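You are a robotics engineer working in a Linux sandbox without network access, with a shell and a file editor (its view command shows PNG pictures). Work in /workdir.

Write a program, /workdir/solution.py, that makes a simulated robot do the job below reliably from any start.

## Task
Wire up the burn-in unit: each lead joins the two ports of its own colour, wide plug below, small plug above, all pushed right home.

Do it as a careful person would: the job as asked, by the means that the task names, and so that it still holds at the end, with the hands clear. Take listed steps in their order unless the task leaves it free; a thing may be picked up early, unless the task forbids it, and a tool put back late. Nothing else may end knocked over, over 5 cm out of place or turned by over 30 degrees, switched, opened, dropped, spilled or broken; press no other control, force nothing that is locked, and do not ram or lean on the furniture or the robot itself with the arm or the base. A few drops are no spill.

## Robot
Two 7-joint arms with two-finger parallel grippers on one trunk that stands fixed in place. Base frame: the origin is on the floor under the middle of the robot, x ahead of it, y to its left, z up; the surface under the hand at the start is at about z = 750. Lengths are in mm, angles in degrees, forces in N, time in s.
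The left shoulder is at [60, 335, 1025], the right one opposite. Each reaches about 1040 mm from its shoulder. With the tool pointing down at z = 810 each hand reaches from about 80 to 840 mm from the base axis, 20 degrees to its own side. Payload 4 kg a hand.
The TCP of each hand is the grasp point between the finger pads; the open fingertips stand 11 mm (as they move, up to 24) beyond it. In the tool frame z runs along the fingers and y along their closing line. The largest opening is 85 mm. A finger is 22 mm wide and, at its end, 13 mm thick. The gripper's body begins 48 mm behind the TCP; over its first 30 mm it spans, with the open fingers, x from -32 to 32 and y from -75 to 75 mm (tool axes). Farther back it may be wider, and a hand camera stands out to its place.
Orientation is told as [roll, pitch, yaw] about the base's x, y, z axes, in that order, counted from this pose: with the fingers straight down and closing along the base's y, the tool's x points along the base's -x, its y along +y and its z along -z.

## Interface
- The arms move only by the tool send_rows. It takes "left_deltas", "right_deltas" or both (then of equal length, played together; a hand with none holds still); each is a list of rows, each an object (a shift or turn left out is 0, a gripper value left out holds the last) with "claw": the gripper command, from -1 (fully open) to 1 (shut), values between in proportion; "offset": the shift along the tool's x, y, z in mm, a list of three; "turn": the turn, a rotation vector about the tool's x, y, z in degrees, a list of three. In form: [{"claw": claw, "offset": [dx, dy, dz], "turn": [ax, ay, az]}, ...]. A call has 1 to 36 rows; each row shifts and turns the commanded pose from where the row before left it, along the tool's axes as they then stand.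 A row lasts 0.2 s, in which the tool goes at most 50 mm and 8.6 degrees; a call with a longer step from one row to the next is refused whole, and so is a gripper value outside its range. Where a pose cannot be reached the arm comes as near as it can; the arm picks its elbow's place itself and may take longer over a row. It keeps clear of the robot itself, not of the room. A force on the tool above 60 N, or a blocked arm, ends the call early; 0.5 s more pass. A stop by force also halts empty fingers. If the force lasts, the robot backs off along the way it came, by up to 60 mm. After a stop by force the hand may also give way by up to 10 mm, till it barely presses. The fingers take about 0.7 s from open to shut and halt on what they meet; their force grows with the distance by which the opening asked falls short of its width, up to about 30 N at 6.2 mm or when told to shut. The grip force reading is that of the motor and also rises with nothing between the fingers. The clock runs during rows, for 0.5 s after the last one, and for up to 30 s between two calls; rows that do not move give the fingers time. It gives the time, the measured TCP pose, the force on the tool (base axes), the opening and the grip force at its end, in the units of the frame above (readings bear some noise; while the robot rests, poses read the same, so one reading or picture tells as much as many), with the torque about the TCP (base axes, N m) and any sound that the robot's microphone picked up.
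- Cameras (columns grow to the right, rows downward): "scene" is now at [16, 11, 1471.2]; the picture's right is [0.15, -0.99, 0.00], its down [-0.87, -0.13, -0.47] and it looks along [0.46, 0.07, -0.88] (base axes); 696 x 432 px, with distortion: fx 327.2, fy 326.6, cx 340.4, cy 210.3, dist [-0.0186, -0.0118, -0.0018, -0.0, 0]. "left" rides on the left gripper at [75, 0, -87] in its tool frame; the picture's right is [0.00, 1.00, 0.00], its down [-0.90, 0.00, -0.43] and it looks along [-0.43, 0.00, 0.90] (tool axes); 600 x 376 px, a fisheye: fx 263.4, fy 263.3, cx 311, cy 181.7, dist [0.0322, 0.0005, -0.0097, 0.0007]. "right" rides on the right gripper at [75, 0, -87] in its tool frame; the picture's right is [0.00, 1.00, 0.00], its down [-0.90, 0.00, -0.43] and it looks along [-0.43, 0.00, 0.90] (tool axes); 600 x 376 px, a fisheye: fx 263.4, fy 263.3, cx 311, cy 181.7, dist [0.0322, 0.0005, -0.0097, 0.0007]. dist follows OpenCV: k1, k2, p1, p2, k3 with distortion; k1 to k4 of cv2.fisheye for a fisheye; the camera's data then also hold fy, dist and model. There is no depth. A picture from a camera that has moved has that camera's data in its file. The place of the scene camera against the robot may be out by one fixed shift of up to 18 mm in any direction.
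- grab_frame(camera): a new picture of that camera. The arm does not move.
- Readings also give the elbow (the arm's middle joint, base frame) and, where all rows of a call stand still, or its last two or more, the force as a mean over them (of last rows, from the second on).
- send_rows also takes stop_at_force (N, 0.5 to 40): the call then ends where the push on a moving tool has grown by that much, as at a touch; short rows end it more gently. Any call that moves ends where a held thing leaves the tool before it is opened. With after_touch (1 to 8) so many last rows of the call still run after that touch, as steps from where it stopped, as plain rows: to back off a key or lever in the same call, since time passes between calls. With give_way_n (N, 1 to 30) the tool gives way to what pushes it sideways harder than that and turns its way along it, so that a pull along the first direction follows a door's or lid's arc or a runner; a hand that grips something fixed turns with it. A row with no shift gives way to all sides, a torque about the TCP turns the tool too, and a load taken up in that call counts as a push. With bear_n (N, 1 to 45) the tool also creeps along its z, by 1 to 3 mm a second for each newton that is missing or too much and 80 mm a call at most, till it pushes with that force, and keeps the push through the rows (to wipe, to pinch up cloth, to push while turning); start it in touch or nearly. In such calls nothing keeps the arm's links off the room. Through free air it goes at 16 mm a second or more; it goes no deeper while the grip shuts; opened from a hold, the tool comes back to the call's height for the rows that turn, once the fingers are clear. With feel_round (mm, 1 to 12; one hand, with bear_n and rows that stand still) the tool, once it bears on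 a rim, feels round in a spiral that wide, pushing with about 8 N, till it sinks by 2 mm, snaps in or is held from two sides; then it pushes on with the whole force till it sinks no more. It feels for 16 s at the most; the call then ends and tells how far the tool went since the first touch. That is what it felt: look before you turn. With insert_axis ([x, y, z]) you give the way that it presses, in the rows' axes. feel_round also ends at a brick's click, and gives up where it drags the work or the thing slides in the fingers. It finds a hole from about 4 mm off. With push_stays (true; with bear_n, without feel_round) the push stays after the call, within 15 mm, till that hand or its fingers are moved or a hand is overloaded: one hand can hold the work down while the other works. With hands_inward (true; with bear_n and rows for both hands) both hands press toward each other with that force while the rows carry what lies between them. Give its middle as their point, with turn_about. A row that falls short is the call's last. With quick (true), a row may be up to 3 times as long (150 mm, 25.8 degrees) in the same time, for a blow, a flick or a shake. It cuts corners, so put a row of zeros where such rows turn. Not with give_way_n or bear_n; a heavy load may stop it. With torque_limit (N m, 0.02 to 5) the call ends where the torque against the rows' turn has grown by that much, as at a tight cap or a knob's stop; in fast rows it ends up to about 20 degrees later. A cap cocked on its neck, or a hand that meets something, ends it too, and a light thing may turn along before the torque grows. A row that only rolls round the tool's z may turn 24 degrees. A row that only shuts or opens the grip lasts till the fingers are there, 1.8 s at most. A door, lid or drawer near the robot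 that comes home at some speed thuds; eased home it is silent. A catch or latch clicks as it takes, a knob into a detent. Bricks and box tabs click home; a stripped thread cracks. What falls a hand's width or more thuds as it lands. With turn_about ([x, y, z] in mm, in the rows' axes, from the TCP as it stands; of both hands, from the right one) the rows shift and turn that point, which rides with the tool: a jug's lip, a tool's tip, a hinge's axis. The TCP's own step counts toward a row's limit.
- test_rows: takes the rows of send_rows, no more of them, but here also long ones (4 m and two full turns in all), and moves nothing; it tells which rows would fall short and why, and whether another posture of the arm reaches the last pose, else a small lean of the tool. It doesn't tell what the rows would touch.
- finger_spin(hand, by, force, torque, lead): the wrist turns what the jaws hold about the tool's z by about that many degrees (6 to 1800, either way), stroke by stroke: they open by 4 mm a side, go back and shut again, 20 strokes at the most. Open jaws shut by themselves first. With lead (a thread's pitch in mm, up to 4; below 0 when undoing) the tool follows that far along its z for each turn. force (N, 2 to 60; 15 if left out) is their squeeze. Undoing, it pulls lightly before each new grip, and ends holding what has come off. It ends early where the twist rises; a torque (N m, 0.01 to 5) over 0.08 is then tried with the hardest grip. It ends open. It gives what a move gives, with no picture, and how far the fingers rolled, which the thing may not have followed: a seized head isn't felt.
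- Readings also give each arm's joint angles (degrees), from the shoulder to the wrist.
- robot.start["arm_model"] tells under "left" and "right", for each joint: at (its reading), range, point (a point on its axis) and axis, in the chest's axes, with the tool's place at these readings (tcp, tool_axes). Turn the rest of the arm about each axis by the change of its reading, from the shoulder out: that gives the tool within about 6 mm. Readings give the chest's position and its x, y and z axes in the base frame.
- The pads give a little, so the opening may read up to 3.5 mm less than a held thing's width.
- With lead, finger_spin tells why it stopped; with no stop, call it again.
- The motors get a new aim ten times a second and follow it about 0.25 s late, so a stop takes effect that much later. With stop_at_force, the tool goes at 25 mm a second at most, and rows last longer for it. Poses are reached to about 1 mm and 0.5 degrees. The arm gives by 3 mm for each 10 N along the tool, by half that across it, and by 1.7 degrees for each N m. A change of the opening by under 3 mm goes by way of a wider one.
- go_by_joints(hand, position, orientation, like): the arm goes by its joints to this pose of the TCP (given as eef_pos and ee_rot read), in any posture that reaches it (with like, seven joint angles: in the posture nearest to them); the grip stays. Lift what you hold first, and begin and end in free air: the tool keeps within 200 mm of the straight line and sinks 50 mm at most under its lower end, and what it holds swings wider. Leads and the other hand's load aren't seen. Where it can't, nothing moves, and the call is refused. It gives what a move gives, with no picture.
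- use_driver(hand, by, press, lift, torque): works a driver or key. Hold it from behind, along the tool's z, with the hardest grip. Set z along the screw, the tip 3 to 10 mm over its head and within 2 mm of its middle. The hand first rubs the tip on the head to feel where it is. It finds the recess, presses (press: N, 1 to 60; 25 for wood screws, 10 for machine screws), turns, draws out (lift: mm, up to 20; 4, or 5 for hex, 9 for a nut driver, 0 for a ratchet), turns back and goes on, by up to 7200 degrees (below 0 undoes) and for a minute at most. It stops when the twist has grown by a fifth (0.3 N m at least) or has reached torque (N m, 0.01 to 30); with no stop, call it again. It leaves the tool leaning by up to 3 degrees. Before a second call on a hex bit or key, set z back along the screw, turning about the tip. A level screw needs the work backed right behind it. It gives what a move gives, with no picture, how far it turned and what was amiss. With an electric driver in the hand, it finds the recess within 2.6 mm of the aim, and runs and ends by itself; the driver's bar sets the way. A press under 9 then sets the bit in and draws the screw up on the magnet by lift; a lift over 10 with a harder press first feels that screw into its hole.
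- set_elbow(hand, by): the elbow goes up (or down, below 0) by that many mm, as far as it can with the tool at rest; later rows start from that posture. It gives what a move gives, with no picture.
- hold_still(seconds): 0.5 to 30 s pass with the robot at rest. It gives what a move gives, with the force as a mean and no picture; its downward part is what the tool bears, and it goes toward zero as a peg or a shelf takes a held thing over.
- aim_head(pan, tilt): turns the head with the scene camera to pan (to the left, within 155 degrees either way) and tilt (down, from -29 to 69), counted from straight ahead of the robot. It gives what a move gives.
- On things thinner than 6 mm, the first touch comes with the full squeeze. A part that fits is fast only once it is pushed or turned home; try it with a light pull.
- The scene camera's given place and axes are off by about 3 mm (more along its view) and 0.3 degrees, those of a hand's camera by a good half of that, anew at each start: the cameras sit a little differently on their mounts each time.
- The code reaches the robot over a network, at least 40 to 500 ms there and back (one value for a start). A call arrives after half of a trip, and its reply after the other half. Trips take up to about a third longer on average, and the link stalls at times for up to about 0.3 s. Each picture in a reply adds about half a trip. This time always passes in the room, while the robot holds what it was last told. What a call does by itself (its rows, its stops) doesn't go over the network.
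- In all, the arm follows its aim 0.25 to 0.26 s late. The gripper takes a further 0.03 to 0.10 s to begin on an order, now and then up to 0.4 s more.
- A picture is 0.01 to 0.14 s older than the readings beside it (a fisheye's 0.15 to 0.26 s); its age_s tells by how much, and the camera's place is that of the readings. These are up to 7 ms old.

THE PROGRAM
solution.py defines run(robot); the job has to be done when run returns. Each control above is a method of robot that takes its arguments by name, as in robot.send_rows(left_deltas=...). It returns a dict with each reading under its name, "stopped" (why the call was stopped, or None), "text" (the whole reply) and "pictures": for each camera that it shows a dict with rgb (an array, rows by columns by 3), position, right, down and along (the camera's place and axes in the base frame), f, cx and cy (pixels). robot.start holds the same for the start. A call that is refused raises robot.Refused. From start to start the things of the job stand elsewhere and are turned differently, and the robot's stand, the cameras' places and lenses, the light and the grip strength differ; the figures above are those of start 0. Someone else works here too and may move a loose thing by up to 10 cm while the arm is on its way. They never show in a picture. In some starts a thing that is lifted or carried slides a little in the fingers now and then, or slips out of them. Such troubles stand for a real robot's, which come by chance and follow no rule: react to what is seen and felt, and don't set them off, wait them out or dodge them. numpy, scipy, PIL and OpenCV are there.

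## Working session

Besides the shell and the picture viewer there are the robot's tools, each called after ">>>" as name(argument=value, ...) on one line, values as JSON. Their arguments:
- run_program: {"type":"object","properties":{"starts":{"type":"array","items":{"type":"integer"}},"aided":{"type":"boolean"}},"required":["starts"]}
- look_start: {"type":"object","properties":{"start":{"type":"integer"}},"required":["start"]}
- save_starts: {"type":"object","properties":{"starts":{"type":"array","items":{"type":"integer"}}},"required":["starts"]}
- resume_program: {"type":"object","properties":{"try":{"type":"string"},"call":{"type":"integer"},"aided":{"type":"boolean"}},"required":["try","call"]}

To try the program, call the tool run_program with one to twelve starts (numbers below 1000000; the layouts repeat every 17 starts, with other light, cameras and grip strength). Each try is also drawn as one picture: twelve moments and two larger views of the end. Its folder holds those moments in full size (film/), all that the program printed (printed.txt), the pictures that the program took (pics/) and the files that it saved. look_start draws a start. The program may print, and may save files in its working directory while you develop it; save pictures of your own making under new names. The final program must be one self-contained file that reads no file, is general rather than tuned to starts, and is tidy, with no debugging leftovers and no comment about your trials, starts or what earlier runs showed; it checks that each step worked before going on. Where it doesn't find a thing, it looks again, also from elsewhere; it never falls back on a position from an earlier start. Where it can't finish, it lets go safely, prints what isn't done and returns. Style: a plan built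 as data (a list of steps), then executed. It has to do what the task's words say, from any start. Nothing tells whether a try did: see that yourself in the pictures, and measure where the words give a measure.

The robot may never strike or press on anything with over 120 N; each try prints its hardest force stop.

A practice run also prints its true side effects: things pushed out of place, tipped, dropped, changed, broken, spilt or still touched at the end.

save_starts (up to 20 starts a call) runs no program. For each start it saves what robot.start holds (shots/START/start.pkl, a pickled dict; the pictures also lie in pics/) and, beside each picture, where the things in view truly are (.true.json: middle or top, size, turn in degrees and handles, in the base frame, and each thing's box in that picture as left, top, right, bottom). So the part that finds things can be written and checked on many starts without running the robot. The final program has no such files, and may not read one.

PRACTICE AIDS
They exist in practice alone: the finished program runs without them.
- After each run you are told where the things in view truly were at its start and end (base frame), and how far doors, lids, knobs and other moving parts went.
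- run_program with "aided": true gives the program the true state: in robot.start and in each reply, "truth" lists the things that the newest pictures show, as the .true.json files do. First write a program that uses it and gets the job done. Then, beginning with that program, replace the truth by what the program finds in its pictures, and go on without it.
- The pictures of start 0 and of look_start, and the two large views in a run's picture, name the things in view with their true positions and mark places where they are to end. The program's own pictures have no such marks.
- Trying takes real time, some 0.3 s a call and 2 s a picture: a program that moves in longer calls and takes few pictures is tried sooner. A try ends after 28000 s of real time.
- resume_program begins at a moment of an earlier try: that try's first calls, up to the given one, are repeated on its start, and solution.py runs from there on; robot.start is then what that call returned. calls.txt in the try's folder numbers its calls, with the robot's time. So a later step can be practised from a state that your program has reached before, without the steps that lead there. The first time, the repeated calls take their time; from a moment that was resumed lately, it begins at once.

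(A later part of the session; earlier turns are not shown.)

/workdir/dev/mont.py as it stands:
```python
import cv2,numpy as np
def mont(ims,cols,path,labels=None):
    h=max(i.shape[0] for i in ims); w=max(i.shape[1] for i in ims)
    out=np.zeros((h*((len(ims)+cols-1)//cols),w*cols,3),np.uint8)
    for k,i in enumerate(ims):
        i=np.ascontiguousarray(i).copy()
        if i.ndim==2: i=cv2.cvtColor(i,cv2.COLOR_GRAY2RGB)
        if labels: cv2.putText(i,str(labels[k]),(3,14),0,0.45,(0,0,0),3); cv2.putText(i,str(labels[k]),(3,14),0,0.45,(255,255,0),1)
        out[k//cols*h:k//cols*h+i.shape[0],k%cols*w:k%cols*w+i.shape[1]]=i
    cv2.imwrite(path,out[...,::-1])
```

```bash
cd /workdir; cat dev/p4_grip.py dev/p5_hand.py dev/show.py
```

```text
# ---------------------------------------------------------------- the grips

FINGER_LENGTH, FINGER_THICKNESS, TIP_BEYOND_TCP = 22.0, 13.0, 24.0
CABLE = 3.2
MAP_X, MAP_Y = np.arange(-80.0, 80.1), np.arange(-50.0, 50.1)
HAND_POINTS = np.concatenate([  # fingers, knuckles, body and camera, in the tool frame
    grid(xs, ys, zs).reshape(-1, 3) for xs, ys, zs in (
        ([-11, 0, 11], [-26, -13, 13, 26], [24, 10, -5]), ([-16, 0, 16], [-50, -30, 30, 50], [-20, -35]),
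        ([-32, 0, 32], [-68, -35, 0, 35, 68], [-48, -65]), ([55, 80, 100], [-25, 0, 25], [-68, -90]))])


@dataclass
class Grip:
    """The fingers come down at the landing, slide along the plug to the position and shut there."""
    landing: np.ndarray
    position: np.ndarray
    axes: np.ndarray
    opening: float
    purpose: str
    cost: float


@dataclass
class Hold:
    """A plug in the fingers, with the pose that the hand had when they shut."""
    plug: Plug
    grip: Grip
    position: np.ndarray
    axes: np.ndarray

    @property
    def tip(self):
        """The plug's tip in the tool frame; the fingers have centred it."""
        reach = BODY[self.plug.kind][0] / 2 + SHELL[self.plug.kind][0]
        return (self.plug.point([reach, 0.0, 0.0]) - self.position) @ self.axes * [1.0, 0.0, 1.0]

    @property
    def lean(self):
        """The pitch of the tool that makes the plug level."""
        forward = self.plug.axes[:, 0] @ self.axes
        return -float(np.degrees(np.arctan2(forward[2], -forward[0])))


def clutter(views, plug):
    """Maps around the plug, x along it: foreign things, its own lead, what is raised and what is bulky."""
    plane = [*plug.centre[:2], TABLE_Z] + grid(MAP_X, MAP_Y, [0.0])[:, :, 0] @ turn(plug.yaw).T
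    heights = np.arange(1.5, plug.centre[2] - TABLE_Z + 12.0, 4.0)
    space = plane + heights[:, None, None, None] * UP
    sight = np.array([view.sample(view.open_sight, space) > 0.9 for view in views])
    foreign, own, raised, bulky = np.zeros((4, *plane.shape[:2]), bool)
    for index in (*range(len(NAMES)), OTHER):
        masks = [(view.classes == index).astype(np.uint8) for view in views]
        if index == OTHER:
            masks = [cv2.morphologyEx(mask, cv2.MORPH_OPEN, np.ones((5, 5))) for mask in masks]
        seen = [view.sample(cv2.GaussianBlur(mask.astype(np.float32), (0, 0), 0.9), space)
                for view, mask in zip(views, masks)]
        agreed = np.where(sight, seen, 1.0).min(0) * (sight.sum(0) >= 2)
        agreed[:2] = np.where(sight.sum(0) == 1, np.where(sight, seen, 0.0).max(0), agreed)[:2]
        filled = agreed > 0.35
        here = filled.any(0)
        (own if index == NAMES.index(plug.colour) else foreign)[here] = True
        raised |= here & (agreed[2:].max(0) > agreed[:2].max(0) + 0.1)
        bulky |= cv2.morphologyEx(filled[1].astype(np.uint8), cv2.MORPH_OPEN, np.ones((7, 7))) > 0
    return foreign, own, raised, bulky


def hits_unit(unit, seated, position, axes):
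    """Whether the hand at this pose would meet the unit or a plug that sits in it."""
    points = unit.local(position + HAND_POINTS @ axes.T)
    x, y, z = points.T
    if any(((x > front - 3) & (z < top + 4) & (np.abs(y) < UNIT_HALF_WIDTH + 5)).any() for front, top in UNIT_TIERS):
        return True
    return any((np.abs(points - unit.local(unit.port(*key)) + [17, 0, 0]) < [20, 13, 11]).all(1).any() for key in seated)


def plan_grips(views, plug, unit, seated):
    """All the ways to take hold of the plug, the cleanest first.

    A grip on the rear of the body serves to "plug"; any other only to "shift" it to a better place.
    """
    foreign, own, raised, bulky = clutter(views, plug)
    length, width, height = BODY[plug.kind]
    height = width if abs(plug.roll) > 45 else height

    def area(cells, x0, x1, y0, y1):
        along = (MAP_X >= min(x0, x1) - FINGER_LENGTH / 2 - 1) & (MAP_X <= max(x0, x1) + FINGER_LENGTH / 2 + 1)
        return cells[along][:, (np.abs(MAP_Y) >= y0) & (np.abs(MAP_Y) <= y1)].sum() / 100.0

    beside = foreign | (own & (np.abs(MAP_Y) > width / 2 + 2.5))
    over = foreign & (raised | ((np.abs(MAP_Y) < width / 2) & (np.abs(MAP_X) < length / 2)[:, None]))
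    pitch = float(np.clip(plug.pitch, -35, 35)) if abs(plug.pitch) > 7 else 0.0
    dip = FINGER_LENGTH / 2 * abs(np.sin(np.radians(pitch)))
    frame = turn(plug.yaw, pitch)
    holds = [(-4.0, "plug", 0.0), (-9.0, "plug", 0.25), (-13.0, "plug", 0.6), (8.0, "shift", 1.6), (14.0, "shift", 1.8)]
    holds += [(-length / 2 - back, "shift", 2.0 + back / 50) for back in (13.0, 22.0, 32.0, 44.0)]
    grips = []
    for at, purpose, base in holds:
        on_cable = at < -length / 2 - 10
        if on_cable and area(own & ~raised, at, at, 0, 9) < 0.4:
            continue
        for opening in width + np.array([7.0, 13.0, 22.0]):
            inner, outer = opening / 2 - 1.0, opening / 2 + FINGER_THICKNESS + 1.0
            for slide in (0.0,) if on_cable or pitch else np.arange(-42.0, 42.1, 6.0):
                land = at + slide
                lying = area(beside & ~raised, land, land, 0 if on_cable else width / 2, outer)
                cost = (base + 0.012 * (opening - width - 7) + 0.3 * min(lying, 1.0)
                        + (2.0 * lying if on_cable else 0.0)
                        + 0.5 * area(beside & raised, land, land, inner, outer)
                        + 6.0 * area(bulky & beside, land, land, width / 2 + 1, outer)
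                        + 2.0 * area(over, land, land, 0, inner))
                if slide:
                    cost += (0.25 + 0.008 * abs(slide) + 0.1 * area(beside, land, at, width / 2, outer)
                             + 0.6 * area(bulky & beside, land, at, width / 2 + 1, outer))
                middle = plug.point([at, 0, 0]) if pitch else plug.centre + at * frame[:, 0]
                floor = TABLE_Z + dip + (CABLE + 0.5 if lying > 0.08 and not on_cable else 1.0)
                tips = middle + (1.0 - height / 2) * frame[:, 2]
                tips[2] = floor - 0.5 if on_cable and not pitch else max(tips[2], floor)
                position = tips + TIP_BEYOND_TCP * frame[:, 2]
                landing = position + slide * frame[:, 0]
                for axes, use, extra in ((frame @ TOOL_DOWN, purpose, 0.0),
                                         (frame @ turn(180.0) @ TOOL_DOWN, "shift", 1.7 if purpose == "plug" else 0.2)):
                    if not any(hits_unit(unit, seated, point, axes) for point in (landing + 12 * UP, position)):
                        grips.append(Grip(landing, position, axes, opening, use, cost + extra))
    return sorted(grips, key=lambda grip: grip.cost)


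# ---------------------------------------------------------------- the hands

POSTURE = [-35.0, 42.0, -70.0, 105.0, -135.0, -65.0, -60.0]  # elbow out, the wrist free to turn either way
TRAVEL_Z = TABLE_Z + 230.0
WIDE_OPEN = 85.0


class Hand:
    """One arm with its gripper and camera."""

    def __init__(self, robot, name):
        self.robot, self.name = robot, name
        self.side = 1.0 if name == "left" else -1.0
        self.fix = np.zeros(6)
        self.sounds = ""
        self.parked = False
        self.note(robot.start)

    def note(self, reply, target=None):
        """Take in a reply, and keep track of the pose that the arm is being told to hold."""
        self.stopped = reply["stopped"]
        self.position = np.array(reply[self.name + "_eef_pos"], float)
        self.axes = tool_pose(*reply[self.name + "_ee_rot"][::-1])
        self.width = reply[self.name + "_width"]
        self.force = np.array(reply.get(self.name + "_mean force", reply[self.name + "_force"]), float)
        self.sounds += " ".join(line for line in reply["text"].splitlines() if line.startswith("heard"))
        self.aim = self.position, self.axes
        if target is not None and not self.stopped:
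            miss = self.position - target[0]
            twist = Rotation.from_matrix(self.axes @ target[1].T).as_rotvec()
            if np.linalg.norm(self.force) > 3.5:
                self.aim = target
            elif np.linalg.norm(miss) < 8.0 and np.linalg.norm(twist) < 0.05:
                self.aim = target[0] + 0.5 * miss, Rotation.from_rotvec(0.5 * twist).as_matrix() @ target[1]

    def rows(self, poses, step, swing=8.0):
        rows, (position, axes) = [], self.aim
        for to_position, to_axes in poses:
            shift = to_position - position
            twist = Rotation.from_matrix(axes.T @ to_axes).as_rotvec(degrees=True)
            count = int(np.ceil(max(1, np.linalg.norm(shift) / step, np.linalg.norm(twist) / swing)))
            for i in range(count):
                now = axes @ Rotation.from_rotvec(twist * i / count, degrees=True).as_matrix()
                rows.append({"offset": (shift @ now / count).tolist(), "turn": (twist / count).tolist()})
            position, axes = to_position, to_axes
        return rows

    def send(self, rows, target=None, **options):
        for first in range(0, len(rows), 36):
            reply = self.robot.send_rows(**{self.name + "_deltas": rows[first:first + 36]}, **options)
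            self.note(reply, target if first + 36 >= len(rows) else None)
            if self.stopped:
                return False
        return True

    def move(self, *poses, step=40.0, opening=None, rest=0, **options):
        """Go through the poses, each (position, axes); False if the move was stopped."""
        rows = self.rows(poses, step) + [{} for _ in range(rest)]
        if opening is not None:
            rows[0]["claw"] = 1.0 - opening / 42.5
        return self.send(rows, poses[-1], **options)

    def settle(self, position, axes):
        """Come to rest closely on a pose that the hand has about reached."""
        for _ in range(3):
            if np.linalg.norm(self.position - position) < 0.9:
                break
            self.move((position, axes))

    def shift(self, offset, **options):
        return self.move((self.aim[0] + offset, self.aim[1]), **options)

    def rise(self, z, **options):
        return self.aim[0][2] >= z or self.shift((z - self.aim[0][2]) * UP, **options)

    def can_reach(self, *poses):
        rows = self.rows(poses, 1000.0, 90.0)
        return "every row is in reach" in self.robot.test_rows(**{self.name + "_deltas": rows})["text"]

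    def travel(self, position, yaw=0.0):
        """Go high over the table to the position, in a posture with the elbow out."""
        self.rise(TRAVEL_Z - 20.0)
        self.parked = False
        try:
            self.note(self.robot.go_by_joints(hand=self.name, position=[float(v) for v in position],
                                              orientation=[0.0, 0.0, float(yaw)], like=POSTURE))
        except self.robot.Refused:
            self.move((position, tool_pose(yaw)))

    def park(self):
        if not self.parked:
            self.travel(np.array([340.0, 490.0 * self.side, TRAVEL_Z + 60.0]))
            self.parked = True

    def set_opening(self, opening):
        self.send([{"claw": 1.0 - opening / 42.5}], self.aim)

    def look(self):
        return View(self.robot.grab_frame(camera=self.name)["pictures"][self.name], self.fix)

    def look_from(self, position, axes):
        self.move((position, axes), opening=WIDE_OPEN, rest=2)
        return self.look()
"""show.py RUN n n n ... : first close view of each examine, unit at the top, with the fitted plugs"""
import sys,pickle; sys.path.insert(0,'dev')
exec(''.join(open(f'dev/{f}.py').read() for f in ('p1_head','p2_cal','p3_plug','p4_grip')))
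from mont import *
def load(run,n):
    d=pickle.load(open(f'runs/{run}/ex{int(n):02d}.pkl','rb'))
    d['V']=[View(p,f) for p,f in d['views']]; d['U']=Unit(*d['unit']); d['P']=[Plug(**p) for p in d['plugs']]
    return d
if __name__=='__main__':
    ims=[];labs=[];run=None
    for a in sys.argv[1:]:
        if '_' in a: run=a; continue
        k=0
        if '.' in a: a,k=a.split('.'); k=int(k)
        d=load(run,a); v=d['V'][k]; im=v.rgb.copy()
        for p in d['P']: cv2.circle(im,tuple(v.project(p.point([16,0,0])).astype(int)),2,(255,0,255),-1)
        c=int(np.clip(v.project(d['point'])[0],160,440))
        ims.append(cv2.resize(im[:240,c-160:c+160][::-1,::-1],None,fx=1.25,fy=1.25,interpolation=cv2.INTER_CUBIC)); labs.append(f"{run[4:]} {a} {d['colour']}")
    mont(ims,min(3,len(ims)),'v/a.png',labs)
```

```bash
cd /workdir; for s in 0 1; do echo == $s; cat runs/013_start$s/log.txt; done; ls runs/013_start0 | head -80 | tr '\n' ' '
```

```text
== 0
[33 83s] unit True (490.2,89.4,750.0) -0.11 (1.2,-0.4,-1.2,-0.2,-0.2,0.2) (-0.7,-1.2,2.0,-0.0,-0.0,0.1) wrbyobpgrywbbgop
[54 150s] order ['green', 'black', 'white', 'yellow', 'orange', 'blue', 'purple', 'red']
[65 171s] ex1 green wide at (7.3,-359.4,4.0) yaw 16 p -0 r 0 sc 0.76
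[73 185s]     right plug at -4 slide 0 open 23 tips 1.0 cost 0.00 -> ok w 15.7 (0.0,-0.2,0.2)
[78 197s]     push (8.9,1.0,-0.4) heard: snap w 15.7 (-0.7,-0.3,-1.2) 
[91 213s] ex2 green small at (21.1,-392.3,3.2) yaw -22 p 0 r 0 sc 0.75
[100 229s]     right plug at -4 slide 18 open 19 tips 3.7 cost 2.03 -> ok w 12.6 (0.4,0.1,0.2)
[105 242s]     push (7.4,1.1,-0.1) heard: heard: snap w 12.6 (-1.6,-0.4,1.6) 
[118 263s] ex3 black wide at (-47.7,237.3,4.0) yaw -23 p 0 r 0 sc 0.71
[126 278s]     left plug at -4 slide 0 open 23 tips 1.0 cost 0.00 -> ok w 15.9 (-0.2,-0.3,0.2)
[131 290s]     push (9.3,0.5,0.1) heard: snap w 15.9 (-3.0,-0.3,0.6) 
[144 306s] ex4 black small at (-54.3,184.2,3.2) yaw 45 p -0 r 0 sc 0.71
[152 321s]     left plug at -4 slide 0 open 19 tips 1.0 cost 0.00 -> ok w 12.1 (0.1,-0.5,0.2)
[157 332s]     push (7.6,0.6,-0.5) heard: heard: snap w 12.1 (-0.7,0.8,-1.9) 
[169 347s] ex5 white wide at (-58.6,137.4,4.0) yaw 16 p -0 r 0 sc 0.93
[178 367s]     left plug at -4 slide 0 open 23 tips 1.0 cost 0.00 -> ok w 16.1 (0.5,-0.0,0.2)
[183 379s]     push (9.4,0.7,0.0) heard: heard: heard: snap w 16.1 (-1.5,1.0,-0.1) 
[196 396s] ex6 white small at (-93.3,103.5,3.2) yaw -49 p 0 r 0 sc 0.91
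[205 413s]     left plug at -9 slide 0 open 19 tips 1.0 cost 0.25 -> ok w 12.3 (0.1,-0.3,-0.3)
[210 425s]     push (9.9,0.5,-1.1) heard: heard: heard: heard: snap w 12.3 (-0.3,-0.1,-1.7) 
[222 440s] ex7 yellow wide at (-89.8,2.8,4.0) yaw 8 p -0 r 0 sc 0.74
[230 457s]     left ['heard: pop'] None (0.6,0.7,-0.2)
[230 457s]     left plug at -4 slide 0 open 23 tips 3.7 cost 0.19 -> ok w 16.1 (-0.2,-0.3,0.1)
[235 469s]     push (9.3,0.5,0.1) heard: heard: heard: heard: heard: popheard: snap w 16.1 (-2.3,0.5,0.4) 
[248 485s] ex8 yellow small at (-48.6,-57.7,3.2) yaw -19 p 0 r 0 sc 0.90
[256 505s]     left plug at -4 slide 0 open 19 tips 1.0 cost 0.00 -> ok w 12.4 (0.2,0.7,0.4)
[262 518s]     push (8.4,0.5,-0.3) heard: heard: heard: heard: heard: popheard: heard: snap w 12.4 (0.9,0.3,-1.2) 
[274 533s] ex9 orange wide at (-99.4,77.9,4.0) yaw 1 p -0 r 0 sc 0.89
[283 550s]     left plug at -4 slide 0 open 23 tips 1.0 cost 0.01 -> ok w 16.1 (-0.2,0.2,0.6)
[289 564s]     push (10.3,0.6,-0.0) heard: heard: heard: heard: heard: popheard: heard: heard: snap w 16.1 (-1.1,0.0,0.3) 
[302 580s] ex10 orange small at (-65.2,33.0,3.2) yaw 67 p -0 r 0 sc 0.86
[311 601s]     left plug at -4 slide 0 open 19 tips 1.0 cost 0.00 -> ok w 12.3 (1.0,-0.2,0.4)
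[316 613s]     push (5.8,0.5,0.1) heard: heard: heard: heard: heard: popheard: heard: heard: heard: snap w 12.3 (-0.3,0.4,0.2) 
[329 636s] ex11 blue wide at (-124.1,-175.0,4.0) yaw 12 p -0 r 0 sc 0.80
[337 652s]     right plug at -4 slide 0 open 23 tips 1.0 cost 0.00 -> ok w 15.8 (0.3,0.1,0.2)
[342 665s]     push (8.5,1.1,0.1) heard: heard: heard: snap w 15.8 (-3.0,-0.8,0.7) 
[355 681s] ex12 blue small at (-97.5,-212.1,3.2) yaw -54 p 0 r 0 sc 0.80
[364 700s]     right plug at -4 slide 0 open 19 tips 1.0 cost 0.00 -> ok w 12.3 (0.6,0.3,-0.5)
[370 713s]     push (7.5,1.2,0.2) heard: heard: heard: heard: snap w 12.3 (-1.9,-1.4,0.3) 
[382 728s] ex13 purple wide at (-139.7,-85.3,4.0) yaw 20 p -0 r 0 sc 0.86
[390 742s]     right plug at -4 slide 0 open 23 tips 1.0 cost 0.00 -> ok w 16.0 (0.1,-0.1,0.3)
[395 755s]     push (8.2,1.0,-0.3) heard: heard: heard: heard: heard: snap w 16.0 (-2.5,2.0,-0.6) 
[408 770s] ex14 purple small at (-102.0,-118.8,3.2) yaw 94 p -0 r 0 sc 0.79
[416 791s]     right plug at -4 slide 0 open 19 tips 3.7 cost 0.38 -> ok w 12.3 (-0.0,0.7,0.4)
[421 802s]     push (6.7,0.9,-0.3) heard: heard: heard: heard: heard: heard: snap w 12.3 (-1.7,-0.4,0.8) 
[434 822s] ex15 red wide at (-142.7,265.5,4.0) yaw -2 p 0 r 0 sc 0.90
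[442 836s]     left plug at -4 slide 0 open 23 tips 1.0 cost 0.00 -> ok w 16.0 (-0.1,0.1,-0.6)
[447 849s]     push (8.8,0.7,0.2) heard: heard: heard: heard: heard: popheard: heard: heard: heard: heard: snap w 16.0 (-2.5,-0.3,-1.5) 
[460 865s] ex16 red small at (-27.8,215.0,3.2) yaw 28 p -0 r 0 sc 0.85
[469 889s]     left ['heard: pop'] None (1.9,0.1,0.3)
[469 889s]     left shift at -42 slide 0 open 19 tips 0.5 cost 2.64 -> ok w 3.3 (0.2,0.7,2.4)
[471 892s]     left ['heard: pop'] None (0.2,0.5,-0.2)
[507 941s] ex19 red (-265.1,206.9,5.0) nothing
[514 955s] ex19 NOT FOUND red small
[529 979s] ex21 red (-154.8,197.2,5.0) nothing
[545 1003s] ex22 red (-269.0,205.9,5.0) nothing
[552 1017s] ex22 NOT FOUND red small
[561 1031s] ex23 red (-155.2,197.8,5.0) nothing
[567 1038s] ex24 red (-193.2,214.1,5.0) nothing
[583 1063s] ex25 red (-259.0,208.0,5.0) nothing
[590 1077s] ex25 NOT FOUND red small
== 1
[33 76s] unit True (539.8,-9.7,750.0) -0.01 (2.6,-0.4,-2.5,-0.1,-0.1,0.0) (1.6,2.0,-3.5,-0.1,-0.0,0.0) wrbyobpgrywbbgop
[54 142s] order ['green', 'black', 'purple', 'blue', 'red', 'orange', 'white', 'yellow']
[65 162s] ex1 green wide at (-54.4,-333.3,4.0) yaw -4 p 0 r 0 sc 0.78
[73 174s]     right plug at -4 slide 0 open 23 tips 1.0 cost 0.00 -> ok w 15.8 (-0.5,-0.6,-0.4)
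[79 186s]     push (9.0,0.2,-0.0) heard: snap w 15.8 (-0.7,-0.4,0.0) 
[92 200s] ex2 green small at (-52.5,-368.4,3.2) yaw -40 p 0 r 0 sc 0.77
[100 213s]     right plug at -4 slide 0 open 19 tips 1.0 cost 0.00 -> ok w 12.3 (-0.4,0.1,-0.2)
[105 225s]     push (6.9,0.3,0.4) heard: heard: snap w 12.3 (-2.5,-0.6,0.6) 
[118 244s] ex3 black wide at (-83.6,246.7,4.0) yaw -16 p 0 r 0 sc 0.74
[126 258s]     left plug at -4 slide 0 open 23 tips 1.0 cost 0.00 -> ok w 16.0 (0.2,0.7,0.2)
[133 271s]     push (8.9,-0.4,0.1) heard: snap w 16.0 (-3.2,0.2,0.8) 
[146 286s] ex4 black small at (-71.4,197.9,3.2) yaw 50 p -0 r 0 sc 0.76
[155 300s]     left plug at -4 slide 0 open 19 tips 1.0 cost 0.00 -> ok w 12.5 (-0.5,0.1,-0.5)
[161 312s]     push (7.2,-0.4,0.2) heard: heard: snap w 12.5 (-4.2,0.0,0.3) 
[174 334s] ex5 purple wide at (-88.6,-119.8,4.0) yaw -16 p 0 r 0 sc 0.74
[183 351s]     right plug at -4 slide -42 open 23 tips 3.7 cost 0.74 -> ok w 15.9 (-0.1,0.3,-0.4)
[189 363s]     push (8.8,0.4,0.2) heard: heard: heard: snap w 15.9 (-2.9,-1.0,0.9) 
[202 377s] ex6 purple small at (-33.9,-185.0,5.1) yaw 18 p 6 r 3 sc 0.69
[215 400s]     right plug at -13 slide -42 open 19 tips 3.7 cost 3.26 -> FAIL w -1.0 (0.0,0.0,0.0)
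[225 411s] ex7 purple (-25.0,-178.6,5.0) nothing
[241 432s] ex8 purple (-104.5,-139.5,5.0) nothing
[249 450s] ex8 NOT FOUND purple small
[281 496s] ex11 blue (-170.8,-124.9,5.0) nothing
[289 511s] ex11 NOT FOUND blue wide
[298 520s] ex12 red wide at (-89.3,364.0,4.0) yaw -6 p 0 r 0 sc 0.90
[306 532s]     left plug at -4 slide 0 open 23 tips 1.0 cost 0.00 -> ok w 16.3 (0.0,0.3,-0.7)
[311 544s]     push (9.1,-0.4,0.1) heard: heard: heard: snap w 16.3 (-1.5,0.7,0.1) 
[324 559s] ex13 red small at (-82.6,290.7,5.1) yaw 68 p 2 r 3 sc 0.89
[332 573s]     left plug at -4 slide 0 open 19 tips 2.8 cost 0.00 -> ok w 12.7 (0.7,-0.4,0.7)
[339 584s]     push (6.7,-0.5,0.6) heard: heard: heard: heard: snap w 12.7 (-3.9,1.1,3.3) 
[352 605s] ex14 orange wide at (-98.5,61.5,4.0) yaw -2 p 0 r 0 sc 0.91
[360 620s]     right plug at -4 slide 0 open 23 tips 1.0 cost 0.00 -> ok w 16.2 (-0.6,-0.0,-0.3)
[366 633s]     push (9.7,0.1,0.1) heard: heard: heard: heard: snap w 16.2 (-3.0,-0.6,-0.1) 
[379 647s] ex15 orange small at (-61.3,37.2,6.0) yaw 38 p 1 r -2 sc 0.74
[387 672s]     right plug at -4 slide 0 open 19 tips 3.8 cost 0.00 -> ok w 12.4 (-0.7,-0.1,0.9)
[393 684s]     push (-0.7,1.1,-0.4) heard: heard: heard: heard:  w 12.4 (-2.4,1.0,0.2) 
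[394 690s]     FEEL (580.6,-185.1,868.9) heard: heard: heard: heard: heard: snap w 12.4 (-9.8,0.3,0.7) 
[407 711s] ex16 white wide at (-94.8,141.6,4.0) yaw -11 p 0 r 0 sc 0.93
[417 729s]     left plug at -4 slide 0 open 23 tips 1.0 cost 0.00 -> ok w 16.0 (0.1,-0.5,-0.2)
[424 743s]     push (8.0,-0.3,1.4) heard: heard: heard: heard: heard: snap w 16.0 (-2.5,0.9,2.0) 
[437 758s] ex17 white small at (-106.6,109.8,3.2) yaw -61 p 0 r 0 sc 0.90
[447 776s]     left plug at -4 slide 0 open 19 tips 1.0 cost 0.00 -> ok w 12.4 (-0.3,-0.3,0.3)
[452 786s]     push (7.5,-0.2,0.2) heard: heard: heard: heard: heard: heard: snap w 12.4 (-2.5,1.3,0.3) 
[465 807s] ex18 yellow wide at (-107.1,-30.3,4.0) yaw -0 p 0 r 0 sc 0.92
[473 822s]     right plug at -4 slide 0 open 23 tips 1.0 cost 0.00 -> ok w 16.0 (0.1,0.3,0.1)
[481 836s]     push (8.8,0.1,0.1) heard: heard: heard: heard: heard: heard: snap w 16.0 (-1.8,-0.5,0.1) 
[495 859s] ex19 yellow small at (-83.4,-83.4,3.2) yaw -50 p 0 r 0 sc 0.90
[504 879s]     left plug at -4 slide 0 open 19 tips 1.0 cost 0.00 -> ok w 12.5 (0.6,-0.5,0.1)
[510 892s]     push (6.8,-0.2,-0.1) heard: heard: heard: heard: heard: heard: heard: snap w 12.5 (-2.8,0.8,-1.2) 
[523 912s] ex20 purple (-29.1,-177.1,5.0) nothing
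[540 941s] ex20 NOT FOUND purple small
[556 964s] ex22 blue (-110.7,-176.1,5.0) nothing
[566 975s] ex23 blue (-122.8,-135.2,5.0) nothing
[580 1001s] ex23 NOT FOUND blue wide
[590 1016s] ex24 purple (-28.8,-177.4,5.0) nothing
[607 1045s] ex24 NOT FOUND purple small
[640 1098s] ex26 NOT FOUND blue wide
calls.txt ex01.pkl ex02.pkl ex03.pkl ex04.pkl ex05.pkl ex06.pkl ex07.pkl ex08.pkl ex09.pkl ex10.pkl ex11.pkl ex12.pkl ex13.pkl ex14.pkl ex15.pkl ex16.pkl ex17.pkl ex18.pkl ex19.pkl ex20.pkl ex21.pkl ex22.pkl ex23.pkl ex24.pkl ex25.pkl film film.png insp-210.pkl insp-70.pkl insp210.pkl insp70.pkl log.txt moves.txt ov037.pkl ov041.pkl ov046.pkl ov050.pkl ov054.pkl ov059.pkl ov085.pkl ov112.pkl ov138.pkl ov163.pkl ov190.pkl ov216.pkl ov242.pkl ov268.pkl ov296.pkl ov323.pkl ov349.pkl ov376.pkl ov402.pkl ov428.pkl ov454.pkl ov479.pkl ov495.pkl ov498.pkl ov501.pkl ov511.pkl ov514.pkl ov517.pkl ov533.pkl ov536.pkl ov539.pkl ov549.pkl ov552.pkl ov555.pkl ov571.pkl ov574.pkl ov577.pkl ov587.pkl ov590.pkl pics printed.txt solution.py 
```

```bash
cd /workdir; for s in 4 13 16; do echo == $s; grep -v "push (" runs/013_start$s/log.txt | cut -c1-130; done
```

```text
== 4
[33 73s] unit True (639.9,-59.7,750.0) -0.03 (1.7,1.2,-3.1,-0.1,-0.0,-0.1) (1.1,1.4,-6.6,-0.0,-0.1,0.1) wrbyobpgrywbbgop
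[54 134s] order ['blue', 'white', 'yellow', 'orange', 'purple', 'black', 'red', 'green']
[65 154s] ex1 blue wide at (-49.3,-178.7,4.0) yaw 9 p -0 r 0 sc 0.79
[74 167s]     right plug at -4 slide 0 open 23 tips 1.0 cost 0.00 -> ok w 16.1 (0.6,-0.2,0.1)
[93 190s] ex2 blue small at (-40.9,-209.8,3.2) yaw -27 p 0 r 0 sc 0.76
[102 203s]     right plug at -4 slide 0 open 19 tips 1.0 cost 0.00 -> ok w 12.5 (0.2,-0.1,1.0)
[120 233s] ex3 white wide at (-53.6,159.9,4.0) yaw -17 p 0 r 0 sc 0.90
[128 245s]     left plug at -4 slide 0 open 23 tips 1.0 cost 0.00 -> ok w 15.9 (-0.2,-0.3,0.1)
[147 268s] ex4 white small at (-61.4,122.8,3.2) yaw -32 p 0 r 0 sc 0.89
[155 279s]     left plug at -4 slide 0 open 19 tips 1.0 cost 0.00 -> ok w 12.3 (-0.0,0.6,0.5)
[174 309s] ex5 yellow wide at (-71.1,-35.9,4.0) yaw 1 p -0 r 0 sc 0.85
[182 327s]     right plug at -4 slide 0 open 23 tips 1.0 cost 0.01 -> ok w 15.9 (0.6,-0.1,0.6)
[201 360s] ex6 yellow small at (-92.8,-88.2,3.2) yaw -45 p 0 r 0 sc 0.89
[212 377s]     left plug at -4 slide 0 open 19 tips 1.0 cost 0.14 -> ok w 12.6 (0.2,-0.0,0.2)
[230 411s] ex7 orange wide at (-93.6,77.7,4.0) yaw -56 p 0 r 0 sc 0.81
[240 433s]     right plug at -4 slide 30 open 23 tips 1.0 cost 2.12 -> ok w 15.9 (-0.2,0.4,-0.8)
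[261 459s] ex8 orange small at (-92.4,142.1,7.8) yaw 66 p 16 r 3 sc 0.83
[270 476s]     right plug at -2 slide 0 open 19 tips 7.2 cost 1.41 -> ok w 12.9 (0.0,0.3,0.0)
[287 500s] ex9 purple wide at (-108.9,-119.0,4.0) yaw 12 p -0 r 0 sc 0.83
[300 520s]     right plug at -4 slide 18 open 23 tips 1.0 cost 0.52 -> FAIL w -1.0 (0.0,0.0,0.0)
[310 529s] ex10 purple wide at (-108.8,-119.9,4.0) yaw 14 p -0 r 0 sc 0.85
[319 543s]     right plug at -4 slide 0 open 23 tips 3.7 cost 0.38 -> ok w 15.9 (-0.0,0.4,0.0)
[320 545s]     right ['heard: pop'] None (0.9,-0.3,-0.9)
[337 566s] ex11 purple small at (-28.7,-145.2,3.2) yaw 48 p -0 r 0 sc 0.81
[337 566s] NO GRIP
[348 584s] ex12 black wide at (-147.0,211.7,4.0) yaw 19 p -0 r 0 sc 0.68
[357 599s]     left plug at -4 slide 0 open 23 tips 1.0 cost 0.00 -> ok w 16.1 (-0.6,-0.2,-0.3)
[375 623s] ex13 black small at (-133.4,178.8,3.2) yaw 102 p -0 r 0 sc 0.56
[383 639s]     left plug at -4 slide 36 open 19 tips 1.0 cost 0.72 -> ok w 12.8 (0.4,-0.2,0.1)
[400 666s] ex14 red wide at (-86.0,321.7,4.0) yaw 14 p -0 r 0 sc 0.89
[408 683s]     left plug at -4 slide 0 open 23 tips 1.0 cost 0.00 -> ok w 15.8 (0.7,-0.2,0.0)
[427 707s] ex15 red small at (-67.5,275.9,3.2) yaw 62 p -0 r 0 sc 0.88
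[435 725s]     left plug at -4 slide 0 open 19 tips 1.0 cost 0.00 -> ok w 12.3 (-0.4,-0.3,-0.1)
[454 753s] ex16 green wide at (-157.4,-291.8,4.0) yaw 28 p -0 r 0 sc 0.70
[462 765s]     right plug at -4 slide 0 open 23 tips 1.0 cost 0.00 -> ok w 15.8 (-0.4,-0.2,0.4)
[481 789s] ex17 green small at (-102.8,-343.0,3.2) yaw -54 p 0 r 0 sc 0.71
[489 802s]     right plug at -4 slide 0 open 19 tips 1.0 cost 0.00 -> ok w 12.6 (-0.4,-0.9,0.3)
[507 826s] ex18 purple small at (-28.5,-145.3,3.2) yaw 48 p -0 r 0 sc 0.82
[507 826s] NO GRIP
[517 837s] ex19 purple small at (-28.6,-145.4,3.2) yaw 47 p -0 r 0 sc 0.80
[517 837s] NO GRIP
== 13
[33 75s] unit True (539.9,40.1,750.0) 0.04 (1.9,0.7,-0.7,-0.2,-0.0,0.2) (-0.5,-0.6,4.8,0.0,0.0,0.0) wrbyobpgrywbbgop
[54 140s] order ['green', 'orange', 'yellow', 'purple', 'black', 'white', 'blue', 'red']
[65 159s] ex1 green wide at (59.0,-359.3,4.0) yaw -13 p 0 r 0 sc 0.76
[65 159s] NO GRIP
[76 178s] ex2 orange wide at (-75.8,48.0,4.0) yaw 6 p -0 r 0 sc 0.90
[87 192s]     left plug at -4 slide 0 open 23 tips 1.0 cost 0.00 -> ok w 16.0 (-0.4,-0.1,-0.2)
[108 228s] ex3 orange small at (-58.0,2.4,5.2) yaw 24 p 6 r 2 sc 0.87
[119 244s]     right plug at -4 slide 18 open 19 tips 2.9 cost 1.73 -> FAIL w -1.0 (0.0,0.0,0.0)
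[129 254s] ex4 orange small at (-54.7,4.6,5.6) yaw 27 p 6 r 1 sc 0.86
[138 267s]     right plug at -4 slide 6 open 19 tips 3.4 cost 0.46 -> ok w 12.8 (0.5,0.0,0.4)
[157 298s] ex5 yellow wide at (-54.6,-88.7,4.0) yaw 18 p -0 r 0 sc 0.85
[166 319s]     left plug at -4 slide 6 open 23 tips 3.7 cost 0.82 -> FAIL w -1.0 (0.0,0.0,0.0)
[176 330s] ex6 yellow wide at (-50.6,-104.5,4.0) yaw -3 p 0 r 0 sc 0.81
[186 352s]     left plug at -4 slide 30 open 23 tips 1.0 cost 0.98 -> FAIL w -1.0 (0.0,0.0,0.0)
[196 362s] ex7 yellow wide at (-44.6,-95.2,5.8) yaw 1 p -1 r 1 sc 0.84
[206 382s]     left ['heard: pop'] None (1.3,0.4,-0.4)
[206 382s]     left plug at -4 slide 0 open 23 tips 3.7 cost 2.54 -> ok w 15.8 (-0.1,-0.1,0.9)
[225 408s] ex8 yellow small at (-80.3,-66.2,6.1) yaw 0 p 9 r 2 sc 0.80
[234 426s]     left plug at -0 slide 0 open 19 tips 4.3 cost 0.00 -> ok w 6.9 (-0.1,0.2,-0.5)
[250 446s] ex9 yellow small at (-147.8,-95.5,6.6) yaw -29 p 4 r -88 sc 0.80
[259 461s]     left plug at -9 slide -12 open 19 tips 3.7 cost 1.18 -> ok w 6.9 (-0.3,0.6,0.0)
[275 482s] ex10 yellow small at (-156.3,-98.1,6.4) yaw -19 p 4 r -72 sc 0.81
[283 495s]     left plug at -9 slide 0 open 19 tips 3.7 cost 0.53 -> ok w 6.7 (0.5,-0.2,0.2)
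[299 516s] ex11 yellow small at (-159.1,-100.8,7.0) yaw -20 p 5 r -68 sc 0.79
[307 530s]     left plug at -13 slide 0 open 19 tips 3.7 cost 0.85 -> ok w 6.8 (-0.6,-0.6,0.4)
[323 551s] ex12 yellow small at (-158.4,-104.8,7.6) yaw -21 p 5 r -67 sc 0.78
[331 567s]     left plug at -9 slide -18 open 19 tips 3.7 cost 1.24 -> ok w 6.7 (0.8,-0.0,-0.3)
[347 588s] ex13 yellow small at (-154.3,-113.2,7.8) yaw -20 p 4 r -67 sc 0.80
[355 605s]     left plug at -13 slide 0 open 19 tips 3.7 cost 0.93 -> ok w 6.7 (-0.2,0.1,0.2)
[372 634s] ex14 purple wide at (-139.4,-50.1,4.0) yaw -3 p 0 r 0 sc 0.86
[383 648s]     right plug at -4 slide 0 open 23 tips 1.0 cost 0.00 -> ok w 15.9 (-0.2,-1.3,-0.5)
[402 674s] ex15 purple small at (-142.1,-81.7,3.2) yaw 69 p -0 r 0 sc 0.83
[411 688s]     right plug at -4 slide 0 open 19 tips 1.0 cost 0.00 -> ok w 12.3 (-0.6,-0.0,0.0)
[429 718s] ex16 black wide at (-141.2,175.6,4.0) yaw -6 p 0 r 0 sc 0.59
[437 732s]     left plug at -4 slide 0 open 23 tips 3.7 cost 0.28 -> ok w 16.2 (-0.1,0.3,0.4)
[455 755s] ex17 black small at (-150.5,123.0,5.2) yaw -14 p 6 r 5 sc 0.48
[463 768s]     left plug at -4 slide 0 open 19 tips 3.7 cost 0.25 -> ok w 12.5 (0.0,0.4,0.0)
[482 793s] ex18 white wide at (-67.5,164.2,4.0) yaw 3 p -0 r 0 sc 0.90
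[490 810s]     left plug at -4 slide 0 open 23 tips 1.0 cost 0.00 -> ok w 15.7 (0.7,0.1,0.7)
[509 835s] ex19 white small at (-76.8,123.5,3.2) yaw -45 p 0 r 0 sc 0.90
[518 852s]     left plug at -4 slide 0 open 19 tips 1.0 cost 0.00 -> ok w 12.5 (0.1,0.0,0.6)
[537 882s] ex20 blue wide at (-144.3,-138.1,4.0) yaw 6 p -0 r 0 sc 0.74
[546 895s]     right plug at -13 slide -12 open 23 tips 1.0 cost 1.39 -> ok w 15.7 (0.4,-0.2,0.5)
[564 919s] ex21 blue small at (-114.4,-196.0,3.2) yaw -60 p 0 r 0 sc 0.79
[574 935s]     right plug at -4 slide 0 open 19 tips 1.0 cost 0.00 -> ok w 13.0 (-0.3,0.3,0.5)
[593 965s] ex22 red wide at (-148.1,331.8,4.0) yaw 25 p -0 r 0 sc 0.88
[602 978s]     left plug at -4 slide 0 open 23 tips 3.7 cost 0.06 -> ok w 16.2 (0.1,0.1,0.3)
[621 1004s] ex23 red small at (-113.2,286.8,3.2) yaw 83 p -0 r 0 sc 0.89
[630 1021s]     left plug at -4 slide 0 open 19 tips 1.0 cost 0.00 -> ok w 12.5 (-0.1,0.0,-0.2)
[648 1048s] ex24 green wide at (59.0,-359.3,4.0) yaw -13 p 0 r 0 sc 0.76
[648 1048s] NO GRIP
[659 1068s] ex25 yellow small at (-136.0,-119.4,7.2) yaw -31 p 3 r 30 sc 0.83
[667 1083s]     left plug at -4 slide 0 open 19 tips 5.0 cost 0.00 -> ok w 6.7 (-0.8,-0.2,-0.5)
[683 1102s] ex26 yellow small at (-155.6,-129.3,7.0) yaw -33 p 5 r -83 sc 0.85
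[691 1115s]     left plug at -4 slide 0 open 19 tips 1.9 cost 0.00 -> ok w 6.8 (0.3,0.8,-0.4)
[708 1135s] ex27 yellow small at (-128.6,-111.2,7.2) yaw -27 p 5 r -73 sc 0.84
[718 1152s]     left plug at -4 slide 0 open 19 tips 2.1 cost 0.00 -> ok w 6.7 (-0.3,0.2,0.0)
[734 1172s] ex28 yellow small at (-144.3,-104.5,5.7) yaw -32 p 5 r -71 sc 0.85
[743 1187s]     left plug at -4 slide 0 open 19 tips 1.0 cost 0.00 -> ok w 6.8 (-0.8,-0.3,0.4)
[759 1209s] ex29 yellow small at (-152.6,-102.7,7.6) yaw -28 p 6 r -73 sc 0.86
[770 1225s]     left plug at -4 slide 0 open 19 tips 2.4 cost 0.00 -> ok w 6.6 (0.2,-0.3,-0.1)
[786 1246s] ex30 yellow small at (-153.3,-98.2,6.8) yaw -33 p 6 r -72 sc 0.85
[794 1261s]     left plug at -9 slide 0 open 19 tips 1.6 cost 0.25 -> ok w 6.5 (0.1,-0.6,-0.0)
[811 1288s] ex31 green wide at (59.1,-359.3,4.0) yaw -13 p 0 r 0 sc 0.76
[811 1288s] NO GRIP
[822 1307s] ex32 yellow small at (-126.5,-83.8,8.0) yaw -25 p 4 r -72 sc 0.83
[830 1323s]     left plug at -4 slide 0 open 19 tips 2.8 cost 0.00 -> ok w 6.7 (0.1,-0.5,-0.4)
[846 1344s] ex33 yellow small at (-146.0,-84.2,7.3) yaw -31 p 6 r -71 sc 0.86
[856 1359s]     left plug at -4 slide 0 open 19 tips 2.1 cost 0.00 -> ok w 7.0 (-0.2,-0.6,0.3)
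[872 1380s] ex34 yellow small at (-145.4,-84.2,7.8) yaw -30 p 6 r -71 sc 0.84
[880 1394s]     left plug at -4 slide -6 open 19 tips 2.6 cost 0.30 -> ok w 7.0 (0.4,-0.3,-0.2)
[896 1415s] ex35 yellow small at (-152.1,-84.1,6.9) yaw -25 p 5 r -72 sc 0.85
[906 1431s]     left plug at -9 slide 0 open 19 tips 1.8 cost 0.25 -> ok w 6.9 (-0.0,-0.1,-0.4)
[922 1452s] ex36 yellow small at (-144.3,-85.3,6.5) yaw -32 p 6 r -72 sc 0.85
[931 1467s]     left plug at -4 slide -18 open 19 tips 1.4 cost 0.39 -> ok w 7.0 (-0.4,-0.2,0.3)
[947 1489s] ex37 yellow small at (-140.2,-84.3,6.9) yaw -30 p 6 r -72 sc 0.85
[955 1504s]     left plug at -4 slide 0 open 19 tips 1.8 cost 0.00 -> ok w 6.8 (-0.4,-0.2,-0.2)
== 16
[33 76s] unit True (540.5,-59.9,750.0) 0.18 (0.2,-0.5,2.8,-0.3,-0.1,-0.0) (-1.2,0.9,1.2,-0.1,0.3,-0.0) wrbyobpgrywbbgop
[54 142s] order ['orange', 'green', 'blue', 'white', 'black', 'red', 'yellow', 'purple']
[65 165s] ex1 orange wide at (-48.1,52.1,5.9) yaw -22 p 2 r 2 sc 0.89
[73 180s]     right plug at -4 slide 0 open 23 tips 2.9 cost 0.00 -> ok w 16.0 (0.4,-0.3,1.5)
[94 210s] ex2 orange small at (-35.6,5.1,5.6) yaw 42 p 3 r 3 sc 0.88
[103 225s]     right shift at -42 slide 0 open 19 tips 0.5 cost 5.57 -> FAIL w -1.0 (0.0,0.0,0.0)
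[113 239s] ex3 orange small at (-34.6,5.8,6.2) yaw 41 p 2 r 3 sc 0.87
[122 254s]     right shift at -43 slide 0 open 19 tips 0.5 cost 6.58 -> FAIL w -1.0 (0.0,0.0,0.0)
[132 266s] ex4 orange small at (-34.1,5.9,5.5) yaw 41 p 2 r 3 sc 0.88
[143 286s]     right shift at -54 slide 0 open 19 tips 0.5 cost 10.83 -> FAIL w -1.0 (0.0,0.0,0.0)
[153 298s] ex5 orange small at (-33.9,6.1,3.2) yaw 41 p -0 r 0 sc 0.87
[163 315s]     right shift at -54 slide 0 open 19 tips 0.5 cost 11.16 -> FAIL w -1.0 (0.0,0.0,0.0)
[173 328s] ex6 orange small at (-33.9,6.1,5.1) yaw 41 p 2 r 3 sc 0.88
[183 345s]     right shift at -42 slide 0 open 19 tips 0.5 cost 12.03 -> FAIL w -1.0 (0.0,0.0,0.0)
[193 357s] ex7 orange small at (-33.8,6.2,5.2) yaw 41 p 2 r 3 sc 0.88
[205 377s]     right shift at -43 slide 0 open 19 tips 0.5 cost 14.00 -> FAIL w -1.0 (0.0,0.0,0.0)
[215 389s] ex8 green wide at (-50.6,-277.0,4.0) yaw 7 p -0 r 0 sc 0.74
[223 402s]     right plug at -4 slide 0 open 23 tips 1.0 cost 0.00 -> ok w 15.8 (0.4,0.2,0.7)
[241 426s] ex9 green small at (-42.0,-313.7,3.2) yaw -23 p 0 r 0 sc 0.73
[252 442s]     right plug at -4 slide 0 open 19 tips 1.0 cost 0.00 -> ok w 12.2 (0.6,-0.2,0.9)
[270 468s] ex10 blue wide at (-44.3,-167.8,4.0) yaw -15 p 0 r 0 sc 0.80
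[280 489s]     right plug at -4 slide 0 open 23 tips 1.0 cost 0.00 -> ok w 16.0 (0.0,0.4,0.3)
[298 515s] ex11 blue small at (-54.6,-220.2,3.2) yaw -37 p 0 r 0 sc 0.66
[309 538s]     right plug at -4 slide 0 open 19 tips 1.0 cost 0.06 -> ok w 12.4 (-0.6,-0.1,0.3)
[328 572s] ex12 white wide at (-48.9,161.8,4.0) yaw -18 p 0 r 0 sc 0.91
[338 588s]     left plug at -4 slide 0 open 23 tips 1.0 cost 0.00 -> ok w 15.8 (0.5,0.3,0.8)
[357 613s] ex13 white small at (-59.7,128.0,3.2) yaw -42 p 0 r 0 sc 0.90
[366 627s]     left plug at -4 slide 0 open 19 tips 1.0 cost 0.00 -> ok w 12.2 (-0.3,-0.3,0.0)
[383 650s] ex14 black wide at (-62.9,243.0,4.0) yaw -14 p 0 r 0 sc 0.45
[392 672s]     left plug at -4 slide 0 open 23 tips 1.0 cost 0.09 -> ok w 16.2 (0.5,0.0,0.0)
[412 700s] ex15 black small at (-62.2,204.0,3.2) yaw 58 p -0 r 0 sc 0.47
[421 725s]     left plug at -4 slide 18 open 19 tips 1.0 cost 0.97 -> ok w 12.6 (-0.1,0.3,0.7)
[439 752s] ex16 red wide at (-26.2,346.1,4.0) yaw -15 p 0 r 0 sc 0.89
[449 774s]     left plug at -4 slide 0 open 23 tips 3.7 cost 0.03 -> ok w 16.2 (-0.2,-0.2,0.8)
[468 802s] ex17 red small at (-85.6,291.9,3.2) yaw 68 p -0 r 0 sc 0.88
[476 820s]     left plug at -4 slide 0 open 19 tips 1.0 cost 0.00 -> ok w 12.1 (0.3,0.2,-0.6)
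[510 871s] ex19 yellow wide at (-272.1,-399.2,4.0) yaw -180 p 0 r 0 sc 0.83
[521 893s]     right plug at -4 slide 0 open 23 tips 1.0 cost 0.00 -> FAIL w 0.0 (0.1,-0.5,-0.1)
[531 910s] ex20 yellow (-211.0,-400.2,5.0) nothing
[537 917s] ex21 yellow (-105.1,-398.4,5.0) nothing
[543 924s] ex22 yellow (2.8,-399.0,5.0) nothing
[556 941s] ex23 yellow wide at (-272.5,-399.4,4.0) yaw -180 p 0 r 0 sc 0.79
[567 966s]     right plug at -4 slide -6 open 23 tips 1.0 cost 0.30 -> FAIL w 0.1 (0.2,-0.1,0.4)
[577 983s] ex24 yellow (-85.1,-398.6,5.0) nothing
[583 989s] ex25 yellow (-207.0,-399.4,5.0) nothing
[589 996s] ex26 yellow (-22.6,-401.1,5.0) nothing
[599 1008s] ex27 yellow (-133.4,-400.3,5.0) nothing
[632 1058s] ex30 yellow (-254.1,418.3,5.0) nothing
[632 1058s] ex30 NOT FOUND yellow wide
[643 1073s] ex31 purple wide at (-110.8,-112.3,4.0) yaw -16 p 0 r 0 sc 0.84
[652 1089s]     right plug at -4 slide 0 open 23 tips 3.7 cost 0.14 -> ok w 16.0 (-0.0,0.3,-0.5)
[671 1116s] ex32 purple (-47.1,-181.4,5.0) nothing
[688 1139s] ex32 NOT FOUND purple small
[697 1152s] ex33 orange small at (-33.6,6.9,5.7) yaw 41 p 3 r 4 sc 0.87
[708 1174s]     right shift at -43 slide 0 open 19 tips 0.5 cost 4.27 -> FAIL w -1.0 (0.0,0.0,0.0)
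[718 1185s] ex34 orange small at (-32.2,6.7,3.2) yaw 41 p -0 r 0 sc 0.87
[730 1206s]     right shift at -55 slide 0 open 19 tips 0.5 cost 4.77 -> FAIL w -1.0 (0.0,0.0,0.0)
[740 1217s] ex35 orange small at (-32.1,7.1,3.2) yaw 41 p -0 r 0 sc 0.87
[750 1236s]     right shift at -54 slide 0 open 25 tips 0.5 cost 5.37 -> FAIL w -1.0 (0.0,0.0,0.0)
[760 1248s] ex36 orange small at (-31.6,7.8,5.7) yaw 40 p 2 r 4 sc 0.88
[760 1248s] NO GRIP
[770 1263s] ex37 yellow (-217.0,-401.4,5.0) nothing
[776 1269s] ex38 yellow (-174.7,-400.6,5.0) nothing
[782 1276s] ex39 yellow (-83.0,-401.7,5.0) nothing
[788 1283s] ex40 yellow (32.8,-398.7,5.0) nothing
[798 1295s] ex41 yellow (-35.1,-397.7,5.0) nothing
[814 1316s] ex43 yellow wide at (-272.9,-399.3,4.0) yaw 180 p -0 r 0 sc 0.78
[825 1341s]     right plug at -4 slide 0 open 23 tips 1.0 cost 0.00 -> FAIL w 0.0 (0.7,-0.0,-0.3)
[841 1367s] ex45 yellow (4.8,-398.6,5.0) nothing
[847 1374s] ex46 yellow (-139.2,-398.6,5.0) nothing
[857 1386s] ex47 yellow wide at (-271.6,-399.3,4.0) yaw -180 p 0 r 0 sc 0.81
[868 1411s]     right plug at -9 slide 0 open 23 tips 1.0 cost 0.25 -> FAIL w 0.1 (0.0,-0.2,-0.1)
[878 1428s] ex48 yellow (-204.8,-397.9,5.0) nothing
[884 1435s] ex49 yellow (0.8,-398.6,5.0) nothing
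[890 1442s] ex50 yellow (47.0,-399.1,5.0) nothing
[896 1448s] ex51 yellow (-84.4,-400.9,5.0) nothing
[912 1468s] ex53 yellow (-41.1,-397.7,5.0) nothing
[932 1493s] ex55 yellow (-115.1,-50.6,5.0) nothing
[946 1515s] ex56 yellow (-256.7,420.5,5.0) nothing
[946 1515s] ex56 NOT FOUND yellow wide
[957 1530s] ex57 purple (-44.9,-180.6,5.0) nothing
[974 1554s] ex57 NOT FOUND purple small
[983 1567s] ex58 orange small at (-31.3,7.8,3.2) yaw 40 p -0 r 0 sc 0.87
[994 1588s]     right shift at -55 slide 0 open 19 tips 0.5 cost 5.83 -> FAIL w -1.0 (0.0,0.0,0.0)
[1004 1600s] ex59 orange small at (-31.1,8.0,3.2) yaw 40 p -0 r 0 sc 0.88
[1015 1620s]     right shift at -55 slide 0 open 19 tips 0.5 cost 9.03 -> FAIL w -1.0 (0.0,0.0,0.0)
[1025 1632s] ex60 orange small at (-30.5,8.3,3.2) yaw 40 p -0 r 0 sc 0.88
[1034 1650s]     right shift at -54 slide 0 open 19 tips 0.5 cost 10.78 -> FAIL w -1.0 (0.0,0.0,0.0)
[1044 1661s] ex61 orange small at (-30.7,8.2,3.2) yaw 39 p -0 r 0 sc 0.88
[1055 1681s]     right shift at -54 slide 0 open 19 tips 0.5 cost 11.24 -> FAIL w -1.0 (0.0,0.0,0.0)
[1065 1692s] ex62 orange small at (-30.7,8.7,5.2) yaw 39 p 3 r 4 sc 0.87
[1074 1710s]     right shift at -54 slide 0 open 19 tips 0.5 cost 6.78 -> FAIL w -1.0 (0.0,0.0,0.0)
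[1084 1721s] ex63 orange small at (-30.3,8.8,5.2) yaw 39 p 3 r 4 sc 0.87
[1094 1740s]     right shift at -54 slide 0 open 19 tips 0.5 cost 6.54 -> FAIL w -1.0 (0.0,0.0,0.0)
[1104 1752s] ex64 yellow (-129.1,-398.6,5.0) nothing
[1116 1767s] ex66 yellow (42.8,-399.1,5.0) nothing
[1126 1780s] ex67 yellow wide at (-272.0,-399.5,4.0) yaw -180 p 0 r 0 sc 0.78
[1137 1804s]     right plug at -4 slide 0 open 23 tips 1.0 cost 0.00 -> FAIL w 0.0 (-0.1,-0.5,0.6)
[1147 1822s] ex68 yellow (-204.8,-401.3,5.0) nothing
[1153 1828s] ex69 yellow (-94.3,-401.6,5.0) nothing
[1163 1840s] ex70 yellow wide at (-271.7,-399.6,4.0) yaw -180 p 0 r 0 sc 0.79
[1178 1870s]     right shift at 8 slide 0 open 23 tips 1.0 cost 1.62 -> FAIL w 0.0 (0.3,0.6,0.1)
[1188 1888s] ex71 yellow (-193.1,-398.8,5.0) nothing
[1194 1895s] ex72 yellow (-41.1,-398.8,5.0) nothing
[1200 1901s] ex73 yellow (33.0,-401.8,5.0) nothing
[1210 1914s] ex74 yellow wide at (-271.1,-399.5,4.0) yaw -180 p 0 r 0 sc 0.78
[1223 1940s]     right shift at 8 slide -6 open 23 tips 1.0 cost 1.90 -> FAIL w 0.0 (0.5,-0.5,-0.3)
[1233 1958s] ex75 yellow wide at (-271.3,-399.5,4.0) yaw -180 p 0 r 0 sc 0.81
[1244 1981s]     right plug at -9 slide 0 open 23 tips 1.0 cost 0.25 -> FAIL w 0.3 (-0.1,-0.3,0.3)
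[1254 1997s] ex76 yellow wide at (-270.6,-399.7,4.0) yaw -180 p 0 r 0 sc 0.83
[1265 2022s]     right plug at -4 slide -12 open 23 tips 1.0 cost 0.35 -> FAIL w 0.0 (0.2,-0.5,-0.2)
[1275 2040s] ex77 yellow (32.7,-401.5,5.0) nothing
[1281 2047s] ex78 yellow (-99.3,-398.4,5.0) nothing
[1287 2053s] ex79 yellow (-184.4,-401.3,5.0) nothing
[1303 2074s] ex81 yellow (-135.0,-398.3,5.0) nothing
[1346 2147s] ex85 yellow (-255.7,420.5,5.0) nothing
[1346 2147s] ex85 NOT FOUND yellow wide
[1357 2162s] ex86 purple (-44.9,-180.4,5.0) nothing
[1374 2186s] ex86 NOT FOUND purple small
```

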